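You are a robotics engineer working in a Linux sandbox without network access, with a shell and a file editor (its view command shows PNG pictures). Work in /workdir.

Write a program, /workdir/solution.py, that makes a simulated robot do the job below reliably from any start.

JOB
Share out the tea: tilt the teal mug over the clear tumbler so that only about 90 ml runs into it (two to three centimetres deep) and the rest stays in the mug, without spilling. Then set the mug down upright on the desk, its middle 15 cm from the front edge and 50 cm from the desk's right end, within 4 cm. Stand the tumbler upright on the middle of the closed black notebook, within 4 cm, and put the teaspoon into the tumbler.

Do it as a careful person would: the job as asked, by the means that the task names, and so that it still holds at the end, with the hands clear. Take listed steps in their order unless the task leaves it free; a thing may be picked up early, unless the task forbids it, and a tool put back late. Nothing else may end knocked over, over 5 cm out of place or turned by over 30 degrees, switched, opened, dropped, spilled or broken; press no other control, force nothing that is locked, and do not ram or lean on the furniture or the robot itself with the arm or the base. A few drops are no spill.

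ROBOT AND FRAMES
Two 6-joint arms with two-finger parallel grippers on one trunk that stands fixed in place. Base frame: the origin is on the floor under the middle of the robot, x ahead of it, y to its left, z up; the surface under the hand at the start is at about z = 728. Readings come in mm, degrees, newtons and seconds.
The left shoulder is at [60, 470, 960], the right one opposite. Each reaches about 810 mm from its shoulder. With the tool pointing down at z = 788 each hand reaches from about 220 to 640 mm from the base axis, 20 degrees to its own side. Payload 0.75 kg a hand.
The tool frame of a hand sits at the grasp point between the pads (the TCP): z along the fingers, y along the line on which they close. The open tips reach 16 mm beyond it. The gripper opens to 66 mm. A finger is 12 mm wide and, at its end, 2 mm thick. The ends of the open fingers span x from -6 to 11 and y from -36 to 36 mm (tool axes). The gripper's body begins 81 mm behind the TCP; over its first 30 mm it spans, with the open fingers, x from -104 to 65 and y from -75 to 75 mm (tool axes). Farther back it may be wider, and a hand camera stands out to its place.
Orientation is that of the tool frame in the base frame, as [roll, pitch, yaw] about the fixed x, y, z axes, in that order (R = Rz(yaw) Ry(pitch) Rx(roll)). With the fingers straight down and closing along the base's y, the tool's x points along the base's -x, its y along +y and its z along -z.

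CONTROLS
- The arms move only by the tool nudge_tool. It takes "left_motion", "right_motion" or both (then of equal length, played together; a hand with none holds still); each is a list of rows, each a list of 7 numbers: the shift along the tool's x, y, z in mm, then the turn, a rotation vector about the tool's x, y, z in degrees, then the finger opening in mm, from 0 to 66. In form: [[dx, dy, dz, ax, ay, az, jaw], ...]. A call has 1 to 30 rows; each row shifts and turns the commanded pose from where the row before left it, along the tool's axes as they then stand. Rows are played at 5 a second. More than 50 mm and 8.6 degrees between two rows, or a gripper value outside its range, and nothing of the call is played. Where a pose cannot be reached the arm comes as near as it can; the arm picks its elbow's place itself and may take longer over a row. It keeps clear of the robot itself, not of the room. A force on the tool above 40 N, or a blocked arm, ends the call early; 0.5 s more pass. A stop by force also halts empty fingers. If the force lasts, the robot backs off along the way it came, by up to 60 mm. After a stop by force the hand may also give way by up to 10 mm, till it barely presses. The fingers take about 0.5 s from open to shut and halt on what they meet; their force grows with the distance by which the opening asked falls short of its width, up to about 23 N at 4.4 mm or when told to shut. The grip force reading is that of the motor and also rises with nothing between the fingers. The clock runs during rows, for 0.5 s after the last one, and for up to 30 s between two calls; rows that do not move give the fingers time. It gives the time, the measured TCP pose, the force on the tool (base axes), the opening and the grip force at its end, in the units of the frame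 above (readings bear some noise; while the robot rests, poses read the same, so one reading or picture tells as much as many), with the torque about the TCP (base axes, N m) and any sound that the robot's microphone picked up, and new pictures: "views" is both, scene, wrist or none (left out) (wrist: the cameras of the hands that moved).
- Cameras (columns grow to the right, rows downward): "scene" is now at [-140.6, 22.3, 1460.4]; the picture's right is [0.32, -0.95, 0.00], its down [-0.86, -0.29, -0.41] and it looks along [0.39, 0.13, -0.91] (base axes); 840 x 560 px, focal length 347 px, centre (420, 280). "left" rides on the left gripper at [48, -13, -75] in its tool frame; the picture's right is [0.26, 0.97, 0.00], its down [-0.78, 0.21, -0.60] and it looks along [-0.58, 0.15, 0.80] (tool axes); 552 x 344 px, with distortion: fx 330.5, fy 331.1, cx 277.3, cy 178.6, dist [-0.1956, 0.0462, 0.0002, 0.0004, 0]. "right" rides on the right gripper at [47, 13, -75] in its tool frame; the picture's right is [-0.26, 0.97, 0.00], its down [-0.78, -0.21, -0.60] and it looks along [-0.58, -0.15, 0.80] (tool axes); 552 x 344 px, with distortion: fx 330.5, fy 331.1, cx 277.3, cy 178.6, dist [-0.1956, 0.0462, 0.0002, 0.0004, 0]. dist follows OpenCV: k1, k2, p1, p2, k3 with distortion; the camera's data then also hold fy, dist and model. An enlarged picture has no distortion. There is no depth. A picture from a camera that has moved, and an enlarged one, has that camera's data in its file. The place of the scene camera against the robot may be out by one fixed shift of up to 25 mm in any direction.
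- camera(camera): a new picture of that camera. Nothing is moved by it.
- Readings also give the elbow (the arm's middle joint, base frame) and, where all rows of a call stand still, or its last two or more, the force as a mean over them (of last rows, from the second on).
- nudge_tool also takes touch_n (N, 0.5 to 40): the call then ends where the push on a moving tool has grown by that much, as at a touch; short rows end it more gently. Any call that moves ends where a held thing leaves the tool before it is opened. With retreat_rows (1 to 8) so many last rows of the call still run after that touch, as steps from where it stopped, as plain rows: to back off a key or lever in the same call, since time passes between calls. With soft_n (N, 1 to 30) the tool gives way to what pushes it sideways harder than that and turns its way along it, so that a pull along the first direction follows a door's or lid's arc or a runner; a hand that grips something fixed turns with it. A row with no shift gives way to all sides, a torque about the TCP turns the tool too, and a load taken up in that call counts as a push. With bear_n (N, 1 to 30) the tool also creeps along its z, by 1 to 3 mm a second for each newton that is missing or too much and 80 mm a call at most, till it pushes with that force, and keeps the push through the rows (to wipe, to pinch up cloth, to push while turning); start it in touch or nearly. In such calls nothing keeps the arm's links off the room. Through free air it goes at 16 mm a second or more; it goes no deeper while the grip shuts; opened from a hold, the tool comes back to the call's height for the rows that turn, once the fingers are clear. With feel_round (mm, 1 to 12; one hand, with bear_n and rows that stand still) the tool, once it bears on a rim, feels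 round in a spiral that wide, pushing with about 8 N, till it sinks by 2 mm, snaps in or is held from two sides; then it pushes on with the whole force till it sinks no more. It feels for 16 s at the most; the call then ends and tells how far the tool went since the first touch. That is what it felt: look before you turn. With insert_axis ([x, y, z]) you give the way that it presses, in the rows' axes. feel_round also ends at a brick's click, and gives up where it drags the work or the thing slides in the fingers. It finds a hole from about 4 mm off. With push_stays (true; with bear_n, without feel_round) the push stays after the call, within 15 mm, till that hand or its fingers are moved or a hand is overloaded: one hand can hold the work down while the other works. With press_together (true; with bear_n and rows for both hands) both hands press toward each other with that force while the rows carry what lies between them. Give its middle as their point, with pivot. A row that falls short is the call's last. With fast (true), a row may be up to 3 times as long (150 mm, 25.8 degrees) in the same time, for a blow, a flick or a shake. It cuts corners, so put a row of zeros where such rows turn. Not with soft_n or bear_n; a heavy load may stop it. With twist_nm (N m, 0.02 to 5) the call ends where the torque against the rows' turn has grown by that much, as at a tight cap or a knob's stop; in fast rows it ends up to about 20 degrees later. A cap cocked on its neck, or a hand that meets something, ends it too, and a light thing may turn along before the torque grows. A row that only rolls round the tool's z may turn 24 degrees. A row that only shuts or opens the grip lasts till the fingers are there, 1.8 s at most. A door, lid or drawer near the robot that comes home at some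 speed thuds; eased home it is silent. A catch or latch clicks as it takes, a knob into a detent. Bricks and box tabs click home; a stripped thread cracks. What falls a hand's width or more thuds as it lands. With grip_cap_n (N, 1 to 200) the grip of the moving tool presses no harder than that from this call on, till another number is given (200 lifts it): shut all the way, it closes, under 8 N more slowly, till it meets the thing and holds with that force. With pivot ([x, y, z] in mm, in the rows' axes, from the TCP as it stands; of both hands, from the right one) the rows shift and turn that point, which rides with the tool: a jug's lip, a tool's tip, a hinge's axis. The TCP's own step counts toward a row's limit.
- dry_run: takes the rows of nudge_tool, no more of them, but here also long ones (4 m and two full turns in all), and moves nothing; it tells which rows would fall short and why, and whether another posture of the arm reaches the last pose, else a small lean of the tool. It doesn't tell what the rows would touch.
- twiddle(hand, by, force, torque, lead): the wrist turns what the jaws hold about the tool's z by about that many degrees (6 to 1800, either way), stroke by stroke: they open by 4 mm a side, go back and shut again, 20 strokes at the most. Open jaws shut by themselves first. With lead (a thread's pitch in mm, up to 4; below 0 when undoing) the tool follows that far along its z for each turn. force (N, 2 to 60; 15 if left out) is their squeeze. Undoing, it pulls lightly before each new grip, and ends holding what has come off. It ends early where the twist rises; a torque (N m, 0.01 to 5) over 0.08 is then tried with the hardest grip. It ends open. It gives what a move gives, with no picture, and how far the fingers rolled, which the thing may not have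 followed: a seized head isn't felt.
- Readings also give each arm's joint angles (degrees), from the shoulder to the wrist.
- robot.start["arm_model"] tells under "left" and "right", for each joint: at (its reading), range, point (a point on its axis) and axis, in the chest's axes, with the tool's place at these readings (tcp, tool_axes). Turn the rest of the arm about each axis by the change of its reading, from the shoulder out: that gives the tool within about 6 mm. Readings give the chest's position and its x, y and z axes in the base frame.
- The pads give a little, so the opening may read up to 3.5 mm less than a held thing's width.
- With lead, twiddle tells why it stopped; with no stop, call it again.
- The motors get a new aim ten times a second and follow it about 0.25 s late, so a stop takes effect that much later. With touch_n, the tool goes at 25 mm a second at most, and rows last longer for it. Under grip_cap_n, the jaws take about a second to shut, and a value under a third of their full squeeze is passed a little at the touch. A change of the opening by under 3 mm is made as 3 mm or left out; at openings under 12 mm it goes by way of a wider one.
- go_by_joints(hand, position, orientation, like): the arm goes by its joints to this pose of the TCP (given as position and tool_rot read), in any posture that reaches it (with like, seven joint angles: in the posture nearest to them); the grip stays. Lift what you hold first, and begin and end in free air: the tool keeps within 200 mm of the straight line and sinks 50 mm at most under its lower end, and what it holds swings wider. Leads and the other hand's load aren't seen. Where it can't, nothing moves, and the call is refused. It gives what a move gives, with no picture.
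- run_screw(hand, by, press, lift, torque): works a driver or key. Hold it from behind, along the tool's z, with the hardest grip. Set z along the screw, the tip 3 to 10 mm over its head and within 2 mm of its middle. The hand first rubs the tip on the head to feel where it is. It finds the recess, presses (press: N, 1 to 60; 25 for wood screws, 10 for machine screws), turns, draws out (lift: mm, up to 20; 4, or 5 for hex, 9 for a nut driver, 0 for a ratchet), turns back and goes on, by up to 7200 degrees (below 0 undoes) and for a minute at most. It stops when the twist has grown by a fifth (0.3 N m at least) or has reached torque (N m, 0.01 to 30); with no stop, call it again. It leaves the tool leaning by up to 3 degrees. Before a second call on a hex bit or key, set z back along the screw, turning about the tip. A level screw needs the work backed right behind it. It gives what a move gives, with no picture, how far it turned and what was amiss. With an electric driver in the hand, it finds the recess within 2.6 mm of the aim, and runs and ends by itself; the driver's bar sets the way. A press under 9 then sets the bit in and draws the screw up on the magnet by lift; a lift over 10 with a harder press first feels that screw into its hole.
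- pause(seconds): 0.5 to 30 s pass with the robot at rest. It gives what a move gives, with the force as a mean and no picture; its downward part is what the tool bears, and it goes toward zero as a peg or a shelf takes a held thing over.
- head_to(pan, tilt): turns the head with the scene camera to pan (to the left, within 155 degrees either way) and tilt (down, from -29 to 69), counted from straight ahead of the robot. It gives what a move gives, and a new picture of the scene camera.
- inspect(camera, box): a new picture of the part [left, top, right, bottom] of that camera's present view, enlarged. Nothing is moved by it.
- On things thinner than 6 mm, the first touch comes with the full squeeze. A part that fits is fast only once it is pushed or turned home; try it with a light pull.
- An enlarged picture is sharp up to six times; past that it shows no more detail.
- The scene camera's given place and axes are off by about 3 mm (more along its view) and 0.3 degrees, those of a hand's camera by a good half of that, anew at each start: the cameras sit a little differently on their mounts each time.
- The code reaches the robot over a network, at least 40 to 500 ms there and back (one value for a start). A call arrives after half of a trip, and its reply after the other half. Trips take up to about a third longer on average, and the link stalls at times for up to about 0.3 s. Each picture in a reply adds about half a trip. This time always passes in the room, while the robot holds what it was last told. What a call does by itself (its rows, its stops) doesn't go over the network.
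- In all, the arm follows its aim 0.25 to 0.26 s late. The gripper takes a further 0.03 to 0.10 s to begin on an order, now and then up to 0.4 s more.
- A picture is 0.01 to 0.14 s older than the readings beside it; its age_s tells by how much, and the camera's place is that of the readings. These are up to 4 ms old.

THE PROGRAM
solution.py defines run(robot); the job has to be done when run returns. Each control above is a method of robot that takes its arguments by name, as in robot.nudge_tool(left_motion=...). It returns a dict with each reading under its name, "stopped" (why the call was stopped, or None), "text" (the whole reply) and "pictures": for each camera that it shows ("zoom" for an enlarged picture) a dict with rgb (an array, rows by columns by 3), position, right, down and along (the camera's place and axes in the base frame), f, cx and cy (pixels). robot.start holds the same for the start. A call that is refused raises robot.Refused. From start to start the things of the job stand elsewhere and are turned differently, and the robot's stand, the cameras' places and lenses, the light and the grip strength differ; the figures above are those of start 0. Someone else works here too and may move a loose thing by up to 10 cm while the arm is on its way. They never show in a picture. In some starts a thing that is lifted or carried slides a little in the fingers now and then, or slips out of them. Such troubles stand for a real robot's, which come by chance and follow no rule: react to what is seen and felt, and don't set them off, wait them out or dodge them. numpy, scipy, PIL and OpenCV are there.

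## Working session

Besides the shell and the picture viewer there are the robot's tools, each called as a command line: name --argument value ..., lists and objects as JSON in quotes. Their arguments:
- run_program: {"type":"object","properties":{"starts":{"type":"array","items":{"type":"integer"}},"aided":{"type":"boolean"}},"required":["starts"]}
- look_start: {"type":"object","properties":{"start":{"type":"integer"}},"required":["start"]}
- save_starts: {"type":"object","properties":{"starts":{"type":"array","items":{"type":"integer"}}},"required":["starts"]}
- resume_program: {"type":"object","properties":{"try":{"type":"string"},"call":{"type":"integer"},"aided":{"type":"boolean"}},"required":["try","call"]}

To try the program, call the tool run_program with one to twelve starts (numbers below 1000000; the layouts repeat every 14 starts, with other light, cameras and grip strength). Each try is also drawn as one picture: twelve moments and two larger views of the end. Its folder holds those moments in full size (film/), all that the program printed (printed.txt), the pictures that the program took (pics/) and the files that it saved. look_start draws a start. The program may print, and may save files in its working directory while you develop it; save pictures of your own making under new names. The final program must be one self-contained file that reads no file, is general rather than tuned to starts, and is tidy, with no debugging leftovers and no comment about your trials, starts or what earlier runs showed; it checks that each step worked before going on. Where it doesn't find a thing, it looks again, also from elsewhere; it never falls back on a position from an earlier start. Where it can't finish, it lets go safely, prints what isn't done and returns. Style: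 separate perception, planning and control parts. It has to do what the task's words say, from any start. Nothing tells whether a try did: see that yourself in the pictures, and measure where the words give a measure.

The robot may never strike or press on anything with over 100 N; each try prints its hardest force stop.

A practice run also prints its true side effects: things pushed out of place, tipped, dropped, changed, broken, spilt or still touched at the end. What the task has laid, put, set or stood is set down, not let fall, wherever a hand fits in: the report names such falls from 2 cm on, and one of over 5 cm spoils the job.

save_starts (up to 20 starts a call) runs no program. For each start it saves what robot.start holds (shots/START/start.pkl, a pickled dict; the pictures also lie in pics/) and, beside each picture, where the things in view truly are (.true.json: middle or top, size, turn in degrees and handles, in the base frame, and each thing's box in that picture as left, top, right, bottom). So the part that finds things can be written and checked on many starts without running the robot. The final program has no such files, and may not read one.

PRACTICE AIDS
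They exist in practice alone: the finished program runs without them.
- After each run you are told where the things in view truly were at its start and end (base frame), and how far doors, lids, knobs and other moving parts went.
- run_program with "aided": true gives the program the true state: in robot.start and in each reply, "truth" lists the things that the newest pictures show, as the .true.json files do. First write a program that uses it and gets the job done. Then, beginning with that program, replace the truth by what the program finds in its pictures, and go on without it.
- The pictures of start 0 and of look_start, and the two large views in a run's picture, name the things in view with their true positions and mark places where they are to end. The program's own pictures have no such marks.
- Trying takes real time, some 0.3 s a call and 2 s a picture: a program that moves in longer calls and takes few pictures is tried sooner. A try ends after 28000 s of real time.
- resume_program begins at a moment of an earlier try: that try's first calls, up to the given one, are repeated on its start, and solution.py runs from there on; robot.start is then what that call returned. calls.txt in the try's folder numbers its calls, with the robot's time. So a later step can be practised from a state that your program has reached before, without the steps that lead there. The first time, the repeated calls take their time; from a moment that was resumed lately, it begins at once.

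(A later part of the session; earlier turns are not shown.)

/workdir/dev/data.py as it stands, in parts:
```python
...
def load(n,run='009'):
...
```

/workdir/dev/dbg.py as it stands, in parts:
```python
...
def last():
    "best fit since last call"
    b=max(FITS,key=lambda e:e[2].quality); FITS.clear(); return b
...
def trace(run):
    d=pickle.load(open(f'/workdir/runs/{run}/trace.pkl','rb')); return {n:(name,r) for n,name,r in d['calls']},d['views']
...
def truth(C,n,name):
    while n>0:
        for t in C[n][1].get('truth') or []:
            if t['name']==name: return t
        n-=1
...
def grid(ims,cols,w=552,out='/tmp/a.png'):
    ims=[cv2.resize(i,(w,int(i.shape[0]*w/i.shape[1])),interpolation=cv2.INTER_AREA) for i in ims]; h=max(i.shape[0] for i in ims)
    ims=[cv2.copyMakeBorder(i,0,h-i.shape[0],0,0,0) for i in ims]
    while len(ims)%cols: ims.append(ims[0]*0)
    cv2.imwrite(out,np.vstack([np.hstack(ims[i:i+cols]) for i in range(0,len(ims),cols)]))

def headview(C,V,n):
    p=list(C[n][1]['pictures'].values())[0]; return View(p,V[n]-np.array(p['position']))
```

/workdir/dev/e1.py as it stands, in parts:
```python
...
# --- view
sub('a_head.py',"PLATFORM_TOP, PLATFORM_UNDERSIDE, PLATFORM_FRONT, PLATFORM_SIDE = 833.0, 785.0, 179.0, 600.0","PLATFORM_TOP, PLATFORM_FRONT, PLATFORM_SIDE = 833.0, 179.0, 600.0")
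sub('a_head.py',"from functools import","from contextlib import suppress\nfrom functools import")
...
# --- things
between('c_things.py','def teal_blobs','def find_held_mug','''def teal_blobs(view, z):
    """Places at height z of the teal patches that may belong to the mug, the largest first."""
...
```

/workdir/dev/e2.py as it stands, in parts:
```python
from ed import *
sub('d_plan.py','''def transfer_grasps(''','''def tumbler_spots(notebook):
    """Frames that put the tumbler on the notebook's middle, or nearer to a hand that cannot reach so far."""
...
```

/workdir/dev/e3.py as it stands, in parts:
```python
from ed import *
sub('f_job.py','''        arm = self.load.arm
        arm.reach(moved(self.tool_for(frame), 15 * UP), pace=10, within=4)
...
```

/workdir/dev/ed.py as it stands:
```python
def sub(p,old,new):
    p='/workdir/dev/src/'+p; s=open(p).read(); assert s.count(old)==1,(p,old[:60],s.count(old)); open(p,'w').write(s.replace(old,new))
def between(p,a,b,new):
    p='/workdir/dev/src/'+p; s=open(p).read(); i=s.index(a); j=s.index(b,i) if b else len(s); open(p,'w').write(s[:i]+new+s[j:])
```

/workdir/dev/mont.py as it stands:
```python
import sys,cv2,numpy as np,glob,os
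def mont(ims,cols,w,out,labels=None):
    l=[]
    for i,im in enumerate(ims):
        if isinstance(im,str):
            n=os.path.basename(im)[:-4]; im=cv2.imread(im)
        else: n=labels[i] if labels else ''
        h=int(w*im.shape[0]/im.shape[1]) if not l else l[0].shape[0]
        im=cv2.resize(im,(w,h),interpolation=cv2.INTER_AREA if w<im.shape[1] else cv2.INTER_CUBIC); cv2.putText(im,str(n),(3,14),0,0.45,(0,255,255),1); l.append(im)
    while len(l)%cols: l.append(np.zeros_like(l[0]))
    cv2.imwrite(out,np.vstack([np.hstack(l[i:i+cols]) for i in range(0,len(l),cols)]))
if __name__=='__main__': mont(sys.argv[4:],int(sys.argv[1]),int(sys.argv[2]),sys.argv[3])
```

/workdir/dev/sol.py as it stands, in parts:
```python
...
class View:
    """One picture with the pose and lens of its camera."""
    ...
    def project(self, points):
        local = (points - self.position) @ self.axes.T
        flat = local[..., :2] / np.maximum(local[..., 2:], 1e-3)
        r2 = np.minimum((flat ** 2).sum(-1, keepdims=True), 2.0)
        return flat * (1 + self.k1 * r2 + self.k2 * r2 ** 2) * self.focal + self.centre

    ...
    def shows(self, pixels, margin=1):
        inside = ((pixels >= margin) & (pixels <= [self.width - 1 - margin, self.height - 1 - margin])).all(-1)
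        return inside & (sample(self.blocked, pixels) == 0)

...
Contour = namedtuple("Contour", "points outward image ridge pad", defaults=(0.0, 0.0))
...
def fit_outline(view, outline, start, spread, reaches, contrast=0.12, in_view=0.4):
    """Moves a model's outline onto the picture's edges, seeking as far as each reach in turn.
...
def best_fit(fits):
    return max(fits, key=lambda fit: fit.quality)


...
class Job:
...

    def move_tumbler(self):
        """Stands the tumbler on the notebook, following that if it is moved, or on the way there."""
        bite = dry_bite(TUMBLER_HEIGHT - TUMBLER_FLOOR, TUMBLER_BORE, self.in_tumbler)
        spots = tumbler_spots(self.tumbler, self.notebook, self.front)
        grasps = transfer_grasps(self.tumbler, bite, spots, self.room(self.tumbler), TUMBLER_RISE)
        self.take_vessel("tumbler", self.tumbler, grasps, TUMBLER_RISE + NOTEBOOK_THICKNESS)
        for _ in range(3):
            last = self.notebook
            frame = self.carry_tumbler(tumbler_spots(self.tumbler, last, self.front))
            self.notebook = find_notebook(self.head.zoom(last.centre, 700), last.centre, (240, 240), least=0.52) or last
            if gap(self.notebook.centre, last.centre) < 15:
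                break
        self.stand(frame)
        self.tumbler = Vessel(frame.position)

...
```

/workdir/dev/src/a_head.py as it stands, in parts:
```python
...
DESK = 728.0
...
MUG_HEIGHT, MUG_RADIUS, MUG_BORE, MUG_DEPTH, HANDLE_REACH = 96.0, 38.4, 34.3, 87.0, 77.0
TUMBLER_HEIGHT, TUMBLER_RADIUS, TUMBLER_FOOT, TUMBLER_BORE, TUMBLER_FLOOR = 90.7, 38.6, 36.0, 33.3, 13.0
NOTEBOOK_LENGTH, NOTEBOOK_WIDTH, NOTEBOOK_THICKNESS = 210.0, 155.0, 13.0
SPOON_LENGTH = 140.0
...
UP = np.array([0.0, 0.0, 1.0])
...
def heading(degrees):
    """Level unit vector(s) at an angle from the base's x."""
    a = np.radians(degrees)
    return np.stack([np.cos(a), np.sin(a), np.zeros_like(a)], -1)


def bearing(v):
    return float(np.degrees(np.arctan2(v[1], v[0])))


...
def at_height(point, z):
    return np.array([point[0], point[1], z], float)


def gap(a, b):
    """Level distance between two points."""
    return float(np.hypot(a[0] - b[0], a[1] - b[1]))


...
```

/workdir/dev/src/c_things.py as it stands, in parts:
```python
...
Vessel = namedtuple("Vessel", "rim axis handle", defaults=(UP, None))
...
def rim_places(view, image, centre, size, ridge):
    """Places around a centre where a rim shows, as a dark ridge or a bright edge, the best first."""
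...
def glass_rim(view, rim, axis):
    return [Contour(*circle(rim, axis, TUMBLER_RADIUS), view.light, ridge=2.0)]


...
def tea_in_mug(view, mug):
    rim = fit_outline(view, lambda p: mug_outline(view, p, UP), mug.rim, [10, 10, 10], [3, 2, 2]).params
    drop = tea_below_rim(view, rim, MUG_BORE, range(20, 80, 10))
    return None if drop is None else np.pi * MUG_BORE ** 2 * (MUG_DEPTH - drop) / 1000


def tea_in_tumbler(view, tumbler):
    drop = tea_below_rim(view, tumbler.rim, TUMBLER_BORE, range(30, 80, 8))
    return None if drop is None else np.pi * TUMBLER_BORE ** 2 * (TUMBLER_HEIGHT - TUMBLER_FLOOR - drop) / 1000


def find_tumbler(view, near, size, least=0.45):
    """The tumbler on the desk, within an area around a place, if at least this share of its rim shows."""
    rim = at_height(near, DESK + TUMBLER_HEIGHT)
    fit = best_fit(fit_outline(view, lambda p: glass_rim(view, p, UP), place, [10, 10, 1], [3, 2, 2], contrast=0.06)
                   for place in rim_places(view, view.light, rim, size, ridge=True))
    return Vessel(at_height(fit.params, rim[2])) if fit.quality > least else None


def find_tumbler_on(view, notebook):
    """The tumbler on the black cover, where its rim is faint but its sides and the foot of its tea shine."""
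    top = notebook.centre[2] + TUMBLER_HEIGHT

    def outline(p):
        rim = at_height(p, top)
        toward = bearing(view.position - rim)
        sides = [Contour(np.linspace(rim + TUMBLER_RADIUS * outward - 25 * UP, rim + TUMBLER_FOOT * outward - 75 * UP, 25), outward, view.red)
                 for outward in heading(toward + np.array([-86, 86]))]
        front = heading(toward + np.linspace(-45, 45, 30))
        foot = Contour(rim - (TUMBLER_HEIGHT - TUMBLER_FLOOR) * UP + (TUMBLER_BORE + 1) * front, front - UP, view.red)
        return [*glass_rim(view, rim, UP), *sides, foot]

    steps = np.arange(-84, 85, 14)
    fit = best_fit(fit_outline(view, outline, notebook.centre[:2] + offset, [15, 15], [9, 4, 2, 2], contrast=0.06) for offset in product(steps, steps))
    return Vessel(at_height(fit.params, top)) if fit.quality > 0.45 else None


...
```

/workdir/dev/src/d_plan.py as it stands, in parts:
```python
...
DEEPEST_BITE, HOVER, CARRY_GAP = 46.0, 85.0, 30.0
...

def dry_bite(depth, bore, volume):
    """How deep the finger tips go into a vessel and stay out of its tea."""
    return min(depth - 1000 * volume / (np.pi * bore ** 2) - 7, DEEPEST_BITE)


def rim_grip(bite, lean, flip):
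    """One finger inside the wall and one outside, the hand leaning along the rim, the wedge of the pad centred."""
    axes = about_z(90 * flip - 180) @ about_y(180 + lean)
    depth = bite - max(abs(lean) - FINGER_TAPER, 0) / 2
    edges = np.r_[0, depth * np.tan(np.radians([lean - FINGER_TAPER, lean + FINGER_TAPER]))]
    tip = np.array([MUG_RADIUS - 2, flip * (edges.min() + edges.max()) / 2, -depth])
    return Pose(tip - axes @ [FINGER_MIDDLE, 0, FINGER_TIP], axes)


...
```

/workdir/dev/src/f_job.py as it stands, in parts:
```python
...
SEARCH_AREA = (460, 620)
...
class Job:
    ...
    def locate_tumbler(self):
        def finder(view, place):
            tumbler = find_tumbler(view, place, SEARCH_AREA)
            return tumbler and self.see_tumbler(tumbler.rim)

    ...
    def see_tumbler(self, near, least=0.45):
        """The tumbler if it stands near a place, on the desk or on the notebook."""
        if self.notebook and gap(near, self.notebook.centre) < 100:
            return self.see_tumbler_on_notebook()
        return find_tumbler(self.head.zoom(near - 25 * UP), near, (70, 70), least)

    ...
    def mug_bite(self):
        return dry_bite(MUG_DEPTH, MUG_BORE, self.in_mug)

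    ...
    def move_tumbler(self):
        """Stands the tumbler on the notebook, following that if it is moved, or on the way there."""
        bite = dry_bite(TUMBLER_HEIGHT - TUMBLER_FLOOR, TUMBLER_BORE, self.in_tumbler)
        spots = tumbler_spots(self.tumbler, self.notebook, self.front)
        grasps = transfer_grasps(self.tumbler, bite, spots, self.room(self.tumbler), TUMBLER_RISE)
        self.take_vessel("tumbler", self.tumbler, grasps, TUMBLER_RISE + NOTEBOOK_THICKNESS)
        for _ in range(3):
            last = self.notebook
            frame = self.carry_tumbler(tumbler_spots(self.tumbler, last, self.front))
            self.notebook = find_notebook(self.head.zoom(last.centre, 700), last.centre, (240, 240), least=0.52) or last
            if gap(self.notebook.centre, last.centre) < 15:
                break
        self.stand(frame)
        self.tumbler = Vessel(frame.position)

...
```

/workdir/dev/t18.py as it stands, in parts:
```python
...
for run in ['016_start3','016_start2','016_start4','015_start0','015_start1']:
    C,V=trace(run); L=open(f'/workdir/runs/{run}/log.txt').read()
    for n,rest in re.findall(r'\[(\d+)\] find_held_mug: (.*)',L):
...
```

run_program --starts '[28,31,32,33,22,23,35]' --aided true

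```text
start 28: the program ran to its end; ended at 347 s after 183 calls; force stops 0; side effects: none; picture: runs/022_start28/film.png
truly, at the start (base frame, mm): mug middle [378.0, -285.0, 775.0], turned -93.0 degrees; tumbler middle [289.0, -140.0, 774.0], turned -37.0 degrees; desk front top [335.0, -100.0, 728.0], turned -90.0 degrees; notebook middle [371.0, 76.0, 734.0], turned 149.0 degrees; teaspoon middle [320.0, 323.0, 735.0], turned -180.0 degrees; monitor power button middle [671.0, -215.0, 868.0], slid to -0.0 (shut 0.0, open 2.0); memory card middle [496.0, -168.0, 729.0], turned -78.0 degrees; right ctrl key middle [531.0, 27.0, 736.0], slid to -0.0 (shut 0.0, open 2.0); menu key middle [531.0, 50.0, 736.0], slid to -0.0 (shut 0.0, open 2.0); left key middle [532.0, 1.0, 736.0], slid to -0.0 (shut 0.0, open 2.0); altgr key middle [530.0, 74.0, 736.0], slid to -0.0 (shut 0.0, open 2.0); down key middle [532.0, -16.0, 736.0], slid to -0.0 (shut 0.0, open 2.0); right key middle [533.0, -34.0, 736.0], slid to -0.0 (shut 0.0, open 2.0); enter key middle [534.0, -109.0, 736.0], slid to -0.0 (shut 0.0, open 2.0); right shift key middle [550.0, 36.0, 738.0], slid to -0.0 (shut 0.0, open 2.0); slash key middle [549.0, 64.0, 738.0], slid to -0.0 (shut 0.0, open 2.0)
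truly, at the end (base frame, mm): mug middle [359.0, -269.0, 775.0], turned 16.0 degrees; tumbler middle [364.0, 77.0, 787.0], turned -136.0 degrees; desk front top [335.0, -100.0, 728.0], turned -90.0 degrees; notebook middle [371.0, 76.0, 734.0], turned 149.0 degrees; teaspoon middle [355.0, 68.0, 808.0], turned 44.0 degrees; microfibre cloth middle [379.0, 694.0, 731.0], its own corners [[213.0, 864.0, 731.0], [211.0, 540.0, 732.0], [534.0, 532.0, 731.0], [536.0, 855.0, 733.0]], 100% lying open; condenser microphone middle [550.0, -530.0, 738.0], turned 87.0 degrees; headphone volume knob middle [668.0, -490.0, 849.0], turned to 0.0 degrees (shut 0.0, open 270.0); main volume knob middle [673.0, -461.0, 842.0], turned to 45.0 degrees (shut 0.0, open 270.0); wireless mouse middle [595.0, -338.0, 752.0], turned -104.0 degrees; mouse pad middle [580.0, -346.0, 729.0], turned -98.0 degrees; right mouse button middle [620.0, -360.0, 762.0], slid to -0.0 (shut 0.0, open 1.0); headphone plug middle [678.0, -492.0, 822.0], turned -100.0 degrees; monitor mix knob middle [686.0, -392.0, 848.0], turned to 135.0 degrees (shut 0.0, open 270.0)
truly, parts that move: monitor power button slides from 0 (shut) to 2 (open) mm: -0 at the start, -0 to -0 on the way, -0 at the end; right ctrl key slides from 0 (shut) to 2 (open) mm: -0 at the start, -0 to -0 on the way, -0 at the end; menu key slides from 0 (shut) to 2 (open) mm: -0 at the start, -0 to -0 on the way, -0 at the end; left key slides from 0 (shut) to 2 (open) mm: -0 at the start, -0 to -0 on the way, -0 at the end; altgr key slides from 0 (shut) to 2 (open) mm: -0 at the start, -0 to -0 on the way, -0 at the end; down key slides from 0 (shut) to 2 (open) mm: -0 at the start, -0 to -0 on the way, -0 at the end; right key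 slides from 0 (shut) to 2 (open) mm: -0 at the start, -0 to -0 on the way, -0 at the end; enter key slides from 0 (shut) to 2 (open) mm: -0 at the start, -0 to -0 on the way, -0 at the end
The tumbler holds 81 ml.
The job is done.

start 31: the program ran to its end; ended at 387 s after 181 calls; force stops 0; side effects: none; picture: runs/022_start31/film.png
truly, at the start (base frame, mm): mug middle [407.0, -176.0, 775.0], turned 176.0 degrees; tumbler middle [445.0, -37.0, 774.0], turned 7.0 degrees; desk front top [385.0, -100.0, 728.0], turned -90.0 degrees; notebook middle [378.0, 135.0, 734.0], turned 93.0 degrees; teaspoon middle [452.0, 296.0, 735.0], turned -56.0 degrees; memory card middle [546.0, -168.0, 729.0], turned -78.0 degrees; enter key middle [584.0, -109.0, 736.0], slid to -0.0 (shut 0.0, open 2.0); keypad point key middle [584.0, -92.0, 736.0], slid to -0.0 (shut 0.0, open 2.0); keypad zero key middle [583.0, -65.0, 736.0], slid to -0.0 (shut 0.0, open 2.0); space bar middle [579.0, 143.0, 736.0], slid to -0.0 (shut 0.0, open 2.0); keypad equals key middle [603.0, -109.0, 738.0], slid to -0.0 (shut 0.0, open 2.0); altgr key middle [580.0, 74.0, 736.0], slid to -0.0 (shut 0.0, open 2.0); keypad three key middle [603.0, -91.0, 738.0], slid to -0.0 (shut 0.0, open 2.0); right key middle [583.0, -34.0, 736.0], slid to -0.0 (shut 0.0, open 2.0); keypad two key middle [602.0, -74.0, 738.0], slid to -0.0 (shut 0.0, open 2.0); menu key middle [581.0, 50.0, 736.0], slid to -0.0 (shut 0.0, open 2.0)
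truly, at the end (base frame, mm): mug middle [415.0, -263.0, 775.0], turned 39.0 degrees; tumbler middle [374.0, 135.0, 787.0], turned 2.0 degrees; desk front top [385.0, -100.0, 728.0], turned -90.0 degrees; notebook middle [378.0, 135.0, 734.0], turned 93.0 degrees; teaspoon middle [366.0, 124.0, 808.0], turned 47.0 degrees; microfibre cloth middle [429.0, 694.0, 731.0], its own corners [[263.0, 864.0, 731.0], [261.0, 540.0, 732.0], [584.0, 532.0, 731.0], [586.0, 855.0, 733.0]], 100% lying open; condenser microphone middle [600.0, -530.0, 738.0], turned 87.0 degrees
truly, parts that move: enter key slides from 0 (shut) to 2 (open) mm: -0 at the start, -0 to -0 on the way, -0 at the end; keypad point key slides from 0 (shut) to 2 (open) mm: -0 at the start, -0 to -0 on the way, -0 at the end; keypad zero key slides from 0 (shut) to 2 (open) mm: -0 at the start, -0 to -0 on the way, -0 at the end; space bar slides from 0 (shut) to 2 (open) mm: -0 at the start, -0 to -0 on the way, -0 at the end; keypad equals key slides from 0 (shut) to 2 (open) mm: -0 at the start, -0 to -0 on the way, -0 at the end; altgr key slides from 0 (shut) to 2 (open) mm: -0 at the start, -0 to -0 on the way, -0 at the end; keypad three key slides from 0 (shut) to 2 (open) mm: -0 at the start, -0 to -0 on the way, -0 at the end; right key slides from 0 (shut) to 2 (open) mm: -0 at the start, -0 to -0 on the way, -0 at the end
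The tumbler holds 95 ml.
The job is done.

start 32: the program ran to its end; ended at 311 s after 175 calls; force stops 0; side effects: none; picture: runs/022_start32/film.png
truly, at the start (base frame, mm): mug middle [366.0, -262.0, 775.0], turned -95.0 degrees; tumbler middle [286.0, -134.0, 774.0], turned 113.0 degrees; desk front top [335.0, -100.0, 728.0], turned -90.0 degrees; notebook middle [387.0, 112.0, 734.0], turned -180.0 degrees; teaspoon middle [308.0, 350.0, 735.0], turned -27.0 degrees; memory card middle [496.0, -168.0, 729.0], turned -78.0 degrees; enter key middle [534.0, -110.0, 736.0], slid to -0.0 (shut 0.0, open 2.0); keypad point key middle [534.0, -92.0, 736.0], slid to -0.0 (shut 0.0, open 2.0); monitor power button middle [671.0, -215.0, 868.0], slid to -0.0 (shut 0.0, open 2.0); monitor screen middle [709.0, 80.0, 1051.0], turned to -0.0 degrees (shut 0.0, open 12.0); keypad zero key middle [533.0, -66.0, 736.0], slid to -0.0 (shut 0.0, open 2.0); keypad equals key middle [553.0, -109.0, 738.0], slid to -0.0 (shut 0.0, open 2.0); keypad three key middle [552.0, -92.0, 738.0], slid to -0.0 (shut 0.0, open 2.0); menu key middle [531.0, 50.0, 736.0], slid to -0.0 (shut 0.0, open 2.0); altgr key middle [530.0, 73.0, 736.0], slid to -0.0 (shut 0.0, open 2.0); right ctrl key middle [531.0, 27.0, 736.0], slid to -0.0 (shut 0.0, open 2.0)
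truly, at the end (base frame, mm): mug middle [350.0, -271.0, 775.0], turned 178.0 degrees; tumbler middle [391.0, 110.0, 787.0], turned 118.0 degrees; desk front top [335.0, -100.0, 728.0], turned -90.0 degrees; notebook middle [387.0, 112.0, 734.0], turned -180.0 degrees; teaspoon middle [380.0, 103.0, 808.0], turned 41.0 degrees; microfibre cloth middle [379.0, 694.0, 731.0], its own corners [[214.0, 864.0, 731.0], [212.0, 540.0, 732.0], [535.0, 532.0, 731.0], [537.0, 855.0, 733.0]], 100% lying open; condenser microphone middle [550.0, -530.0, 738.0], turned 87.0 degrees; headphone volume knob middle [668.0, -490.0, 849.0], turned to 0.0 degrees (shut 0.0, open 270.0); wireless mouse middle [595.0, -338.0, 752.0], turned -104.0 degrees; main volume knob middle [673.0, -461.0, 842.0], turned to 45.0 degrees (shut 0.0, open 270.0); mouse pad middle [580.0, -346.0, 729.0], turned -98.0 degrees; floppy disk middle [595.0, 605.0, 730.0], turned -84.0 degrees; right mouse button middle [619.0, -360.0, 762.0], slid to -0.0 (shut 0.0, open 1.0)
truly, parts that move: enter key slides from 0 (shut) to 2 (open) mm: -0 at the start, -0 to -0 on the way, -0 at the end; keypad point key slides from 0 (shut) to 2 (open) mm: -0 at the start, -0 to -0 on the way, -0 at the end; monitor power button slides from 0 (shut) to 2 (open) mm: -0 at the start, -0 to -0 on the way, -0 at the end; monitor screen turns from 0 (shut) to 12 (open) degrees: -0 at the start, -0 to -0 on the way, -0 at the end; keypad zero key slides from 0 (shut) to 2 (open) mm: -0 at the start, -0 to -0 on the way, -0 at the end; keypad equals key slides from 0 (shut) to 2 (open) mm: -0 at the start, -0 to -0 on the way, -0 at the end; keypad three key slides from 0 (shut) to 2 (open) mm: -0 at the start, -0 to -0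 on the way, -0 at the end; menu key slides from 0 (shut) to 2 (open) mm: -0 at the start, -0 to -0 on the way, -0 at the end
The tumbler holds 96 ml.
The job is done.

start 33: the program ran to its end; ended at 306 s after 168 calls; force stops 0; side effects: none; picture: runs/022_start33/film.png
truly, at the start (base frame, mm): mug middle [446.0, -212.0, 775.0], turned 86.0 degrees; tumbler middle [338.0, -93.0, 774.0], turned -162.0 degrees; desk front top [385.0, -100.0, 728.0], turned -90.0 degrees; notebook middle [360.0, 96.0, 734.0], turned -82.0 degrees; teaspoon middle [289.0, 328.0, 735.0], turned -66.0 degrees; memory card middle [546.0, -168.0, 729.0], turned -78.0 degrees; enter key middle [584.0, -109.0, 736.0], slid to -0.0 (shut 0.0, open 2.0); keypad point key middle [584.0, -92.0, 736.0], slid to -0.0 (shut 0.0, open 2.0); keypad equals key middle [603.0, -109.0, 738.0], slid to -0.0 (shut 0.0, open 2.0); monitor power button middle [721.0, -215.0, 868.0], slid to -0.0 (shut 0.0, open 2.0); keypad zero key middle [583.0, -65.0, 736.0], slid to -0.0 (shut 0.0, open 2.0); keypad three key middle [603.0, -91.0, 738.0], slid to -0.0 (shut 0.0, open 2.0); usb stick middle [629.0, -172.0, 732.0], turned -105.0 degrees; keypad two key middle [602.0, -74.0, 738.0], slid to -0.0 (shut 0.0, open 2.0); keypad plus key middle [621.0, -109.0, 739.0], slid to -0.0 (shut 0.0, open 2.0); keypad six key middle [621.0, -91.0, 739.0], slid to -0.0 (shut 0.0, open 2.0)
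truly, at the end (base frame, mm): mug middle [394.0, -270.0, 775.0], turned -159.0 degrees; tumbler middle [363.0, 94.0, 787.0], turned -157.0 degrees; desk front top [385.0, -100.0, 728.0], turned -90.0 degrees; notebook middle [360.0, 96.0, 734.0], turned -82.0 degrees; teaspoon middle [355.0, 84.0, 809.0], turned 46.0 degrees; microfibre cloth middle [429.0, 694.0, 731.0], its own corners [[263.0, 864.0, 731.0], [261.0, 540.0, 732.0], [584.0, 532.0, 731.0], [586.0, 855.0, 733.0]], 100% lying open; condenser microphone middle [600.0, -530.0, 738.0], turned 87.0 degrees
truly, parts that move: enter key slides from 0 (shut) to 2 (open) mm: -0 at the start, -0 to -0 on the way, -0 at the end; keypad point key slides from 0 (shut) to 2 (open) mm: -0 at the start, -0 to -0 on the way, -0 at the end; keypad equals key slides from 0 (shut) to 2 (open) mm: -0 at the start, -0 to -0 on the way, -0 at the end; monitor power button slides from 0 (shut) to 2 (open) mm: -0 at the start, -0 to -0 on the way, -0 at the end; keypad zero key slides from 0 (shut) to 2 (open) mm: -0 at the start, -0 to -0 on the way, -0 at the end; keypad three key slides from 0 (shut) to 2 (open) mm: -0 at the start, -0 to -0 on the way, -0 at the end; keypad two key slides from 0 (shut) to 2 (open) mm: -0 at the start, -0 to -0 on the way, -0 at the end; keypad plus key slides from 0 (shut) to 2 (open) mm: -0 at the start, -0 to -0 on the way, -0 at the end
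The tumbler holds 63 ml.
The tumbler holds 99 ml.
While putting the teaspoon into the tumbler: the teaspoon is not where it was.
The job is done.

start 22: the program ran to its end; ended at 356 s after 183 calls; force stops 0; side effects: none; picture: runs/022_start22/film.png
truly, at the start (base frame, mm): mug middle [450.0, -170.0, 775.0], turned -28.0 degrees; tumbler middle [310.0, -145.0, 774.0], turned 45.0 degrees; desk front top [385.0, -150.0, 728.0], turned -90.0 degrees; notebook middle [423.0, 63.0, 734.0], turned 102.0 degrees; teaspoon middle [438.0, 366.0, 735.0], turned 68.0 degrees; memory card middle [546.0, -218.0, 729.0], turned -78.0 degrees; enter key middle [584.0, -160.0, 736.0], slid to -0.0 (shut 0.0, open 2.0); space bar middle [579.0, 93.0, 736.0], slid to -0.0 (shut 0.0, open 2.0); keypad point key middle [584.0, -142.0, 736.0], slid to -0.0 (shut 0.0, open 2.0); alt key middle [578.0, 162.0, 736.0], slid to -0.0 (shut 0.0, open 2.0); keypad zero key middle [583.0, -116.0, 736.0], slid to -0.0 (shut 0.0, open 2.0); altgr key middle [580.0, 23.0, 736.0], slid to -0.0 (shut 0.0, open 2.0); keypad equals key middle [603.0, -159.0, 738.0], slid to -0.0 (shut 0.0, open 2.0); opt key middle [577.0, 185.0, 736.0], slid to -0.0 (shut 0.0, open 2.0); keypad three key middle [602.0, -142.0, 738.0], slid to -0.0 (shut 0.0, open 2.0); b key middle [597.0, 102.0, 738.0], slid to -0.0 (shut 0.0, open 2.0)
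truly, at the end (base frame, mm): mug middle [395.0, -320.0, 775.0], turned 164.0 degrees; tumbler middle [418.0, 71.0, 787.0], turned -54.0 degrees; desk front top [385.0, -150.0, 728.0], turned -90.0 degrees; notebook middle [423.0, 63.0, 734.0], turned 102.0 degrees; teaspoon middle [410.0, 61.0, 808.0], turned 52.0 degrees; microfibre cloth middle [429.0, 644.0, 731.0], its own corners [[264.0, 814.0, 731.0], [261.0, 490.0, 732.0], [585.0, 482.0, 731.0], [587.0, 805.0, 733.0]], 100% lying open
truly, parts that move: enter key slides from 0 (shut) to 2 (open) mm: -0 at the start, -0 to -0 on the way, -0 at the end; space bar slides from 0 (shut) to 2 (open) mm: -0 at the start, -0 to -0 on the way, -0 at the end; keypad point key slides from 0 (shut) to 2 (open) mm: -0 at the start, -0 to -0 on the way, -0 at the end; alt key slides from 0 (shut) to 2 (open) mm: -0 at the start, -0 to -0 on the way, -0 at the end; keypad zero key slides from 0 (shut) to 2 (open) mm: -0 at the start, -0 to -0 on the way, -0 at the end; altgr key slides from 0 (shut) to 2 (open) mm: -0 at the start, -0 to -0 on the way, -0 at the end; keypad equals key slides from 0 (shut) to 2 (open) mm: -0 at the start, -0 to -0 on the way, -0 at the end; opt key slides from 0 (shut) to 2 (open) mm: -0 at the start, -0 to -0 on the way, -0 at the end
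The tumbler holds 78 ml.
The job is done.

start 23: the program ran to its end; ended at 892 s after 445 calls; force stops 0; side effects: none; picture: runs/022_start23/film.png
truly, at the start (base frame, mm): mug middle [297.0, -211.0, 775.0], turned 41.0 degrees; tumbler middle [433.0, -158.0, 774.0], turned 177.0 degrees; desk front top [378.0, -95.0, 728.0], turned -135.0 degrees; notebook middle [483.0, 35.0, 734.0], turned 38.0 degrees; teaspoon middle [639.0, 270.0, 735.0], turned 128.0 degrees; memory card middle [444.0, -257.0, 729.0], turned -123.0 degrees; enter key middle [513.0, -243.0, 736.0], slid to -0.0 (shut 0.0, open 2.0); input one gain knob middle [471.0, -514.0, 849.0], turned to 0.0 degrees (shut 0.0, open 270.0); input two release tab middle [453.0, -527.0, 857.0], turned to -0.0 degrees (shut 0.0, open 30.0); keypad point key middle [525.0, -230.0, 736.0], slid to -0.0 (shut 0.0, open 2.0); keypad equals key middle [526.0, -256.0, 738.0], slid to -0.0 (shut 0.0, open 2.0); usb stick middle [500.0, -319.0, 732.0], turned -150.0 degrees; keypad three key middle [538.0, -243.0, 738.0], slid to -0.0 (shut 0.0, open 2.0); keypad plus key middle [539.0, -269.0, 739.0], slid to -0.0 (shut 0.0, open 2.0); input two gain knob middle [436.0, -539.0, 849.0], turned to 0.0 degrees (shut 0.0, open 270.0); keypad zero key middle [543.0, -211.0, 736.0], slid to -0.0 (shut 0.0, open 2.0)
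truly, at the end (base frame, mm): mug middle [268.0, -240.0, 775.0], turned -78.0 degrees; tumbler middle [344.0, -34.0, 774.0], turned 166.0 degrees; desk front top [378.0, -95.0, 728.0], turned -135.0 degrees; notebook middle [483.0, 35.0, 734.0], turned 38.0 degrees; teaspoon middle [639.0, 270.0, 735.0], turned 128.0 degrees; right speaker power switch middle [344.0, -603.0, 1109.0], turned to -11.0 degrees (shut -11.0, open 11.0); monitor mix knob middle [420.0, -550.0, 848.0], turned to 135.0 degrees (shut 0.0, open 270.0); input two release tab middle [453.0, -527.0, 857.0], turned to -0.0 degrees (shut 0.0, open 30.0); input two gain knob middle [436.0, -539.0, 849.0], turned to 0.0 degrees (shut 0.0, open 270.0); main volume knob middle [362.0, -590.0, 842.0], turned to 45.0 degrees (shut 0.0, open 270.0); headphone volume knob middle [338.0, -607.0, 849.0], turned to 0.0 degrees (shut 0.0, open 270.0); input one gain knob middle [471.0, -514.0, 849.0], turned to 0.0 degrees (shut 0.0, open 270.0); input one release tab middle [489.0, -503.0, 857.0], turned to -0.0 degrees (shut 0.0, open 30.0); headphone plug middle [344.0, -615.0, 822.0], turned -145.0 degrees; monitor power button middle [535.0, -415.0, 868.0], slid to -0.0 (shut 0.0, open 2.0); right mouse button middle [396.0, -481.0, 762.0], slid to -0.0 (shut 0.0, open 1.0)
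truly, parts that move: enter key slides from 0 (shut) to 2 (open) mm: -0 at the start, -0 to -0 on the way, -0 at the end; input one gain knob turns from 0 (shut) to 270 (open) degrees: 0 at the start, 0 to 0 on the way, 0 at the end; input two release tab turns from 0 (shut) to 30 (open) degrees: -0 at the start, -0 to -0 on the way, -0 at the end; keypad point key slides from 0 (shut) to 2 (open) mm: -0 at the start, -0 to -0 on the way, -0 at the end; keypad equals key slides from 0 (shut) to 2 (open) mm: -0 at the start, -0 to -0 on the way, -0 at the end; keypad three key slides from 0 (shut) to 2 (open) mm: -0 at the start, -0 to -0 on the way, -0 at the end; keypad plus key slides from 0 (shut) to 2 (open) mm: -0 at the start, -0 to -0 on the way, -0 at the end; input two gain knob turns from 0 (shut) to 270 (open) degrees: 0 at the start, 0 to 0 on the way, 0 at the end
The tumbler holds 90 ml.
While setting down the mug: the tumbler is not to be found.
While setting down the mug: the tumbler is not to be found.
While setting down the mug: the tumbler is not to be found.
While setting down the mug: the tumbler is not to be found.
While setting down the mug: the tumbler is not to be found.
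While setting down the mug: the tumbler is not to be found.
While setting down the mug: the tumbler is not to be found.
While setting down the mug: the tumbler is not to be found.
While setting down the mug: the tumbler is not to be found.
While setting down the mug: the tumbler is not to be found.
While setting down the mug: the tumbler is not to be found.
While setting down the mug: the tumbler is not to be found.
While setting down the mug: the tumbler is not to be found.
While setting down the mug: the tumbler is not to be found.
While setting down the mug: the tumbler is not to be found.
While setting down the mug: the tumbler is not to be found.
Not done: setting down the mug, standing the tumbler on the notebook, putting the teaspoon into the tumbler

start 35: the program ran to its end; ended at 267 s after 138 calls; force stops 0; side effects: none; picture: runs/022_start35/film.png
truly, at the start (base frame, mm): mug middle [301.0, -261.0, 775.0], turned 163.0 degrees; tumbler middle [352.0, -41.0, 774.0], turned -109.0 degrees; desk front top [285.0, -100.0, 728.0], turned -90.0 degrees; notebook middle [269.0, 124.0, 734.0], turned -86.0 degrees; teaspoon middle [351.0, 269.0, 735.0], turned -7.0 degrees; monitor power button middle [621.0, -215.0, 868.0], slid to -0.0 (shut 0.0, open 2.0); memory card middle [446.0, -168.0, 729.0], turned -78.0 degrees; monitor screen middle [659.0, 80.0, 1051.0], turned to -0.0 degrees (shut 0.0, open 12.0); input one release tab middle [651.0, -310.0, 857.0], turned to -0.0 degrees (shut 0.0, open 30.0); altgr key middle [480.0, 74.0, 736.0], slid to -0.0 (shut 0.0, open 2.0); menu key middle [481.0, 50.0, 736.0], slid to -0.0 (shut 0.0, open 2.0); space bar middle [479.0, 143.0, 736.0], slid to -0.0 (shut 0.0, open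 2.0); input one gain knob middle [646.0, -331.0, 849.0], turned to 0.0 degrees (shut 0.0, open 270.0); right ctrl key middle [481.0, 27.0, 736.0], slid to -0.0 (shut 0.0, open 2.0); input two release tab middle [643.0, -352.0, 857.0], turned to -0.0 degrees (shut 0.0, open 30.0); point key middle [499.0, 82.0, 738.0], slid to -0.0 (shut 0.0, open 2.0)
truly, at the end (base frame, mm): mug middle [299.0, -279.0, 775.0], turned -148.0 degrees; tumbler middle [277.0, 120.0, 787.0], turned -100.0 degrees; desk front top [285.0, -100.0, 728.0], turned -90.0 degrees; notebook middle [269.0, 124.0, 734.0], turned -86.0 degrees; teaspoon middle [266.0, 113.0, 808.0], turned 31.0 degrees; right speaker power switch middle [619.0, -483.0, 1109.0], turned to -11.0 degrees (shut -11.0, open 11.0); left speaker power switch middle [637.0, 460.0, 1104.0], turned to -11.0 degrees (shut -11.0, open 11.0); microfibre cloth middle [329.0, 694.0, 731.0], its own corners [[164.0, 864.0, 731.0], [162.0, 540.0, 732.0], [485.0, 532.0, 731.0], [487.0, 855.0, 733.0]], 100% lying open; condenser microphone middle [500.0, -530.0, 738.0], turned 87.0 degrees; headphone volume knob middle [618.0, -490.0, 849.0], turned to 0.0 degrees (shut 0.0, open 270.0); main volume knob middle [623.0, -461.0, 842.0], turned to 45.0 degrees (shut 0.0, open 270.0); monitor mix knob middle [636.0, -392.0, 848.0], turned to 135.0 degrees (shut 0.0, open 270.0); headphone plug middle [628.0, -492.0, 822.0], turned -100.0 degrees; input two gain knob middle [639.0, -373.0, 849.0], turned to 0.0 degrees (shut 0.0, open 270.0); wireless mouse middle [545.0, -338.0, 752.0], turned -104.0 degrees; right mouse button middle [569.0, -360.0, 762.0], slid to -0.0 (shut 0.0, open 1.0)
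truly, parts that move: monitor power button slides from 0 (shut) to 2 (open) mm: -0 at the start, -0 to -0 on the way, -0 at the end; monitor screen turns from 0 (shut) to 12 (open) degrees: -0 at the start, -0 to -0 on the way, -0 at the end; input one release tab turns from 0 (shut) to 30 (open) degrees: -0 at the start, -0 to -0 on the way, -0 at the end; altgr key slides from 0 (shut) to 2 (open) mm: -0 at the start, -0 to -0 on the way, -0 at the end; menu key slides from 0 (shut) to 2 (open) mm: -0 at the start, -0 to -0 on the way, -0 at the end; space bar slides from 0 (shut) to 2 (open) mm: -0 at the start, -0 to -0 on the way, -0 at the end; input one gain knob turns from 0 (shut) to 270 (open) degrees: 0 at the start, 0 to 0 on the way, 0 at the end; right ctrl key slides from 0 (shut) to 2 (open) mm: -0 at the start, -0 to -0 on the way, -0 at the end
The tumbler holds 84 ml.
The job is done.
```

```bash
cd /workdir/dev; sed -n '/^move_tumbler/,$p' ../runs/022_start23/log.txt | grep -E "find_tum|^stand" | cut -c1-150 | head -16; grep -h "find_tumbler" ../runs/022_start{28,31,32,33,22}/log.txt | awk '{print $2,$(NF-1)}' | tr '\n' ' '; grep -h "^stand \[" ../runs/022_*/log.txt | grep -o "tum\[[^]]*\]/[^/]*/[0-9]*" | awk -F/ '{printf "%s ",$3}'; python - <<'E'
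from dbg import *
import re
ims=[]
for run in ('022_start23','022_start31','022_start32','022_start28','022_start33','022_start22'):
    C,V=trace(run); s=open(f'/workdir/runs/{run}/log.txt').read(); s=s[s.index('\nmove_tumbler'):]
    n=int(re.search(r'find_tumbler.*pic=(\d+)',s)[1]); ims.append(headview(C,V,n).rgb[:,:,::-1].astype(np.uint8))
grid(ims,3,500)
E
```

```text
stand [83] mug[268.0, -240.0, 775.0]/-78.0/0 tum[342.0, -31.0, 831.0]/166.0/6 not[483.0, 35.0, 734.0]/38.0/0 tea[639.0, 270.0, 735.0]/128.0/0
  [109] find_tumbler: None q=0.42 pic=109
  [110] find_tumbler_on: None q=0.17 pic=110
  [111] find_tumbler: None q=0.40 pic=111
  [112] find_tumbler: None q=0.42 pic=112
  [113] find_tumbler: None q=0.36 pic=113
  [114] find_tumbler: None q=0.34 pic=114
  [115] find_tumbler: None q=0.36 pic=115
  [118] find_tumbler: None q=0.40 pic=117
  [121] find_tumbler: None q=0.27 pic=120
  [124] find_tumbler: None q=0.29 pic=123
  [127] find_tumbler: None q=0.29 pic=126
  [130] find_tumbler: None q=0.42 pic=130
  [131] find_tumbler_on: None q=0.16 pic=131
  [132] find_tumbler: None q=0.41 pic=132
  [133] find_tumbler: None q=0.41 pic=133
find_tumbler: q=0.97 find_tumbler: q=0.94 find_tumbler: q=0.73 find_tumbler: q=0.62 find_tumbler: q=0.93 find_tumbler_on: q=0.81 find_tumbler_on: q=0.76 find_tumbler_on: q=0.75 find_tumbler_on: q=0.72 find_tumbler: q=0.97 find_tumbler: q=0.79 find_tumbler: q=0.83 find_tumbler: q=0.61 find_tumbler: q=0.74 find_tumbler: q=0.97 find_tumbler_on: q=0.71 find_tumbler_on: q=0.71 find_tumbler_on: q=0.64 find_tumbler: q=0.96 find_tumbler: q=0.91 find_tumbler: q=0.71 find_tumbler: q=0.63 find_tumbler: q=0.88 find_tumbler: q=0.90 find_tumbler_on: q=0.82 find_tumbler_on: q=0.81 find_tumbler_on: q=0.84 find_tumbler: q=0.98 find_tumbler: q=0.97 find_tumbler: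 q=0.74 find_tumbler: q=0.63 find_tumbler: q=0.84 find_tumbler: q=0.57 find_tumbler: q=0.92 find_tumbler_on: q=0.77 find_tumbler_on: q=0.77 find_tumbler_on: q=0.76 find_tumbler_on: q=0.75 find_tumbler: q=0.88 find_tumbler: q=0.87 find_tumbler: q=0.92 find_tumbler: q=0.59 find_tumbler: q=0.87 find_tumbler_on: q=0.75 find_tumbler_on: q=0.75 find_tumbler_on: q=0.72 find_tumbler_on: q=0.73 0 3 1 0 6 0 4 1 0 7 3 0 3 1 0 2 0 4 
```

View /tmp/a.png

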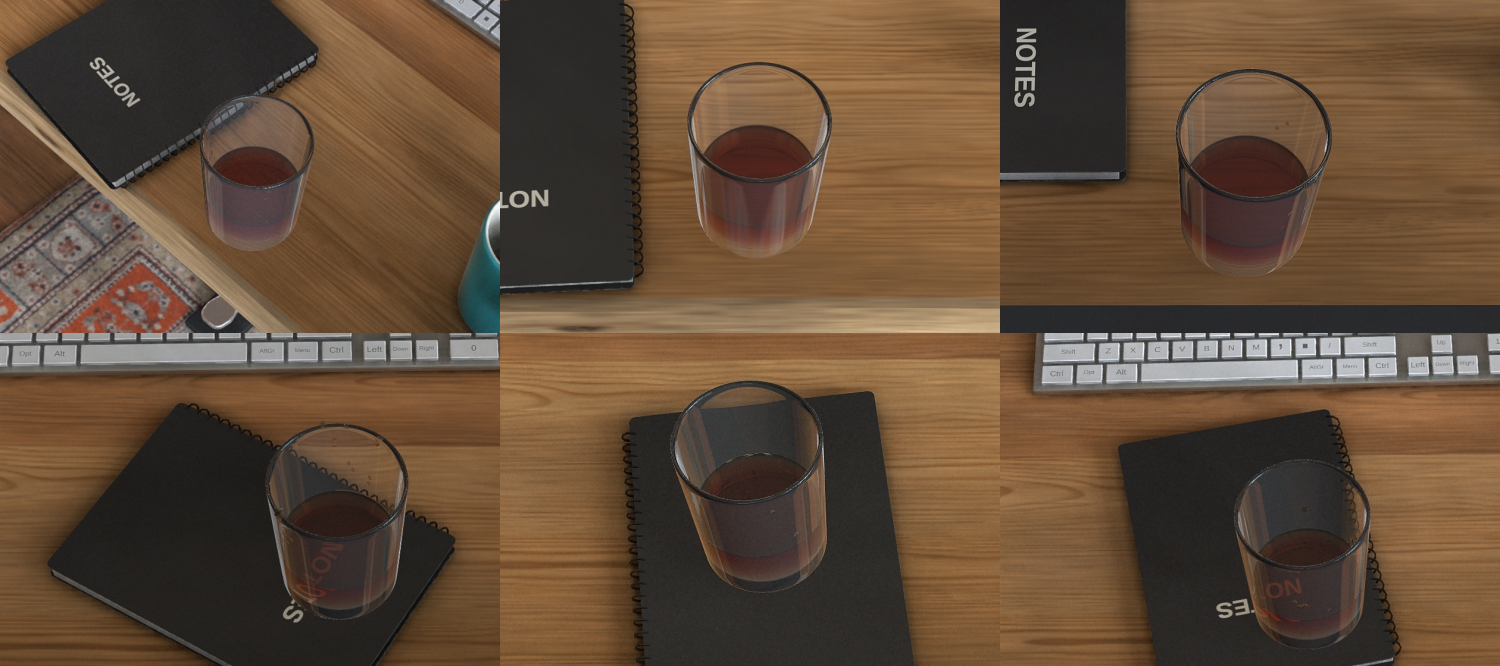

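```bash
cd /workdir/dev; python - <<'E'
from ed import *
between('c_things.py','def find_tumbler(view','def find_tumbler_on','''def find_tumbler(view, near, size, tea, least=0.45):
    """The tumbler with so much tea in it, on the desk in an area around a place, if at least this share of it shows."""
    rim = at_height(near, DESK + TUMBLER_HEIGHT)
    drop = TUMBLER_HEIGHT - TUMBLER_FLOOR - tea / TUMBLER_SECTION

    def outline(p):
        far = heading(bearing(p - view.position) + np.linspace(-80, 80, 45))
        return glass_rim(view, p, UP) + [Contour(p - drop * UP + TUMBLER_BORE * far, far, -view.light)] * (tea > 0)

    fit = best_fit(fit_outline(view, outline, place, [10, 10, 1], [3, 2, 2], contrast=0.06)
                   for place in rim_places(view, view.light, rim, size, ridge=True))
    return Vessel(at_height(fit.params, rim[2])) if fit.quality > least else None


''')
sub('a_head.py','NOTEBOOK_LENGTH, NOTEBOOK_WIDTH, NOTEBOOK_THICKNESS =','MUG_SECTION, TUMBLER_SECTION = np.pi * MUG_BORE ** 2 / 1000, np.pi * TUMBLER_BORE ** 2 / 1000\nNOTEBOOK_LENGTH, NOTEBOOK_WIDTH, NOTEBOOK_THICKNESS =')
sub('c_things.py','np.pi * MUG_BORE ** 2 * (MUG_DEPTH - drop) / 1000','MUG_SECTION * (MUG_DEPTH - drop)')
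sub('c_things.py','np.pi * TUMBLER_BORE ** 2 * (TUMBLER_HEIGHT - TUMBLER_FLOOR - drop) / 1000','TUMBLER_SECTION * (TUMBLER_HEIGHT - TUMBLER_FLOOR - drop)')
between('d_plan.py','def dry_bite','def rim_grip','''def dry_bite(freeboard):
    """How deep the finger tips go into a vessel and stay out of its tea."""
    return min(freeboard - 7, DEEPEST_BITE)


''')
sub('f_job.py','dry_bite(MUG_DEPTH, MUG_BORE, self.in_mug)','dry_bite(MUG_DEPTH - self.in_mug / MUG_SECTION)')
sub('f_job.py','dry_bite(TUMBLER_HEIGHT - TUMBLER_FLOOR, TUMBLER_BORE, self.in_tumbler)','dry_bite(TUMBLER_HEIGHT - TUMBLER_FLOOR - self.in_tumbler / TUMBLER_SECTION)')
sub('f_job.py','find_tumbler(view, place, SEARCH_AREA)','find_tumbler(view, place, SEARCH_AREA, self.in_tumbler)')
sub('f_job.py','near, (70, 70), least)','near, (70, 70), self.in_tumbler, least)')
E
python build.py; cat > t28.py <<'E'
from dbg import *
import re,os
from multiprocessing import Pool
if not os.path.exists('/tmp/tum2.pkl'):
    S=[]
    for f in sorted(glob.glob('/workdir/runs/02*/log.txt')):
        run=f.split('/')[-2]; C,V=trace(run); tea=0;k=0
        for l in open(f):
            m=re.search(r'tea_in_tumbler: ([\d.]+)',l)
            if m: tea=float(m[1])
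            m=re.search(r'find_tumbler: .* pic=(\d+)',l)
            if m and tea and k<12:
                n=int(m[1]); p=list(C[n][1]['pictures'].items())[0]; t=truth(C,n,'tumbler')
                if t['centre'][2]<780: S.append(dict(run=run,n=n,cam=p[0],pic=p[1],shift=V[n]-np.array(p[1]['position']),true=t,tea=tea)); k+=1
    pickle.dump(S,open('/tmp/tum2.pkl','wb'))
S=pickle.load(open('/tmp/tum2.pkl','rb'))
def one(s):
    v=View(s['pic'],s['shift']); c=at_height(s['true']['centre'],818.7)
    if not v.shows(v.project(c)): return None
    o=[]
    for near,size in ((c,(70,70)),(c,(460,620)),(c+[0,-80,0],(70,70)),(c+[0,80,0],(70,70)),(c+[80,0,0],(70,70))):
        r=find_tumbler(v,near,size,s['tea']); e=last(); o.append((e[2].quality,gap(e[2].params,c)))
    return s['run'],s['n'],s['cam'],o
if __name__=='__main__':
    R=[r for r in Pool(2).map(one,S) if r]
    print(len(R),'false max',sorted(round(q,2) for r in R for q,g in r[3] if g>20)[-8:])
    for r in R:
        if min(r[3][0][0],r[3][1][0])<0.65 or max(r[3][0][1],r[3][1][1])>7: print(*r[:3],' '.join('%.2f/%.0f'%x for x in r[3]))
E
python t28.py
```

```text
1650 lines
38 false max [np.float64(0.27), np.float64(0.27), np.float64(0.28), np.float64(0.28), np.float64(0.29), np.float64(0.29), np.float64(0.3), np.float64(0.34)]
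020_start11 60 zoom 0.53/3 0.53/3 0.21/73 0.16/84 0.19/119
021_start15 58 zoom 0.59/2 0.59/2 0.17/75 0.17/66 0.16/77
022_start23 109 zoom 0.58/2 0.58/2 0.19/56 0.18/92 0.13/91
022_start23 111 zoom 0.59/2 0.59/2 0.18/56 0.17/92 0.14/92
022_start23 112 zoom 0.60/2 0.60/2 0.17/57 0.18/93 0.13/79
022_start23 113 zoom 0.51/2 0.27/197 0.19/45 0.19/92 0.34/78
022_start23 115 zoom 0.59/3 0.59/3 0.19/73 0.19/92 0.13/79
022_start23 117 right 0.46/2 0.45/2 0.13/79 0.16/77 0.09/80
022_start23 120 right 0.08/26 0.29/297 0.13/92 0.00/116 0.12/95
022_start23 130 zoom 0.57/3 0.57/3 0.18/73 0.18/92 0.12/91
022_start33 57 zoom 0.55/3 0.55/3 0.19/50 0.15/73 0.21/77
```

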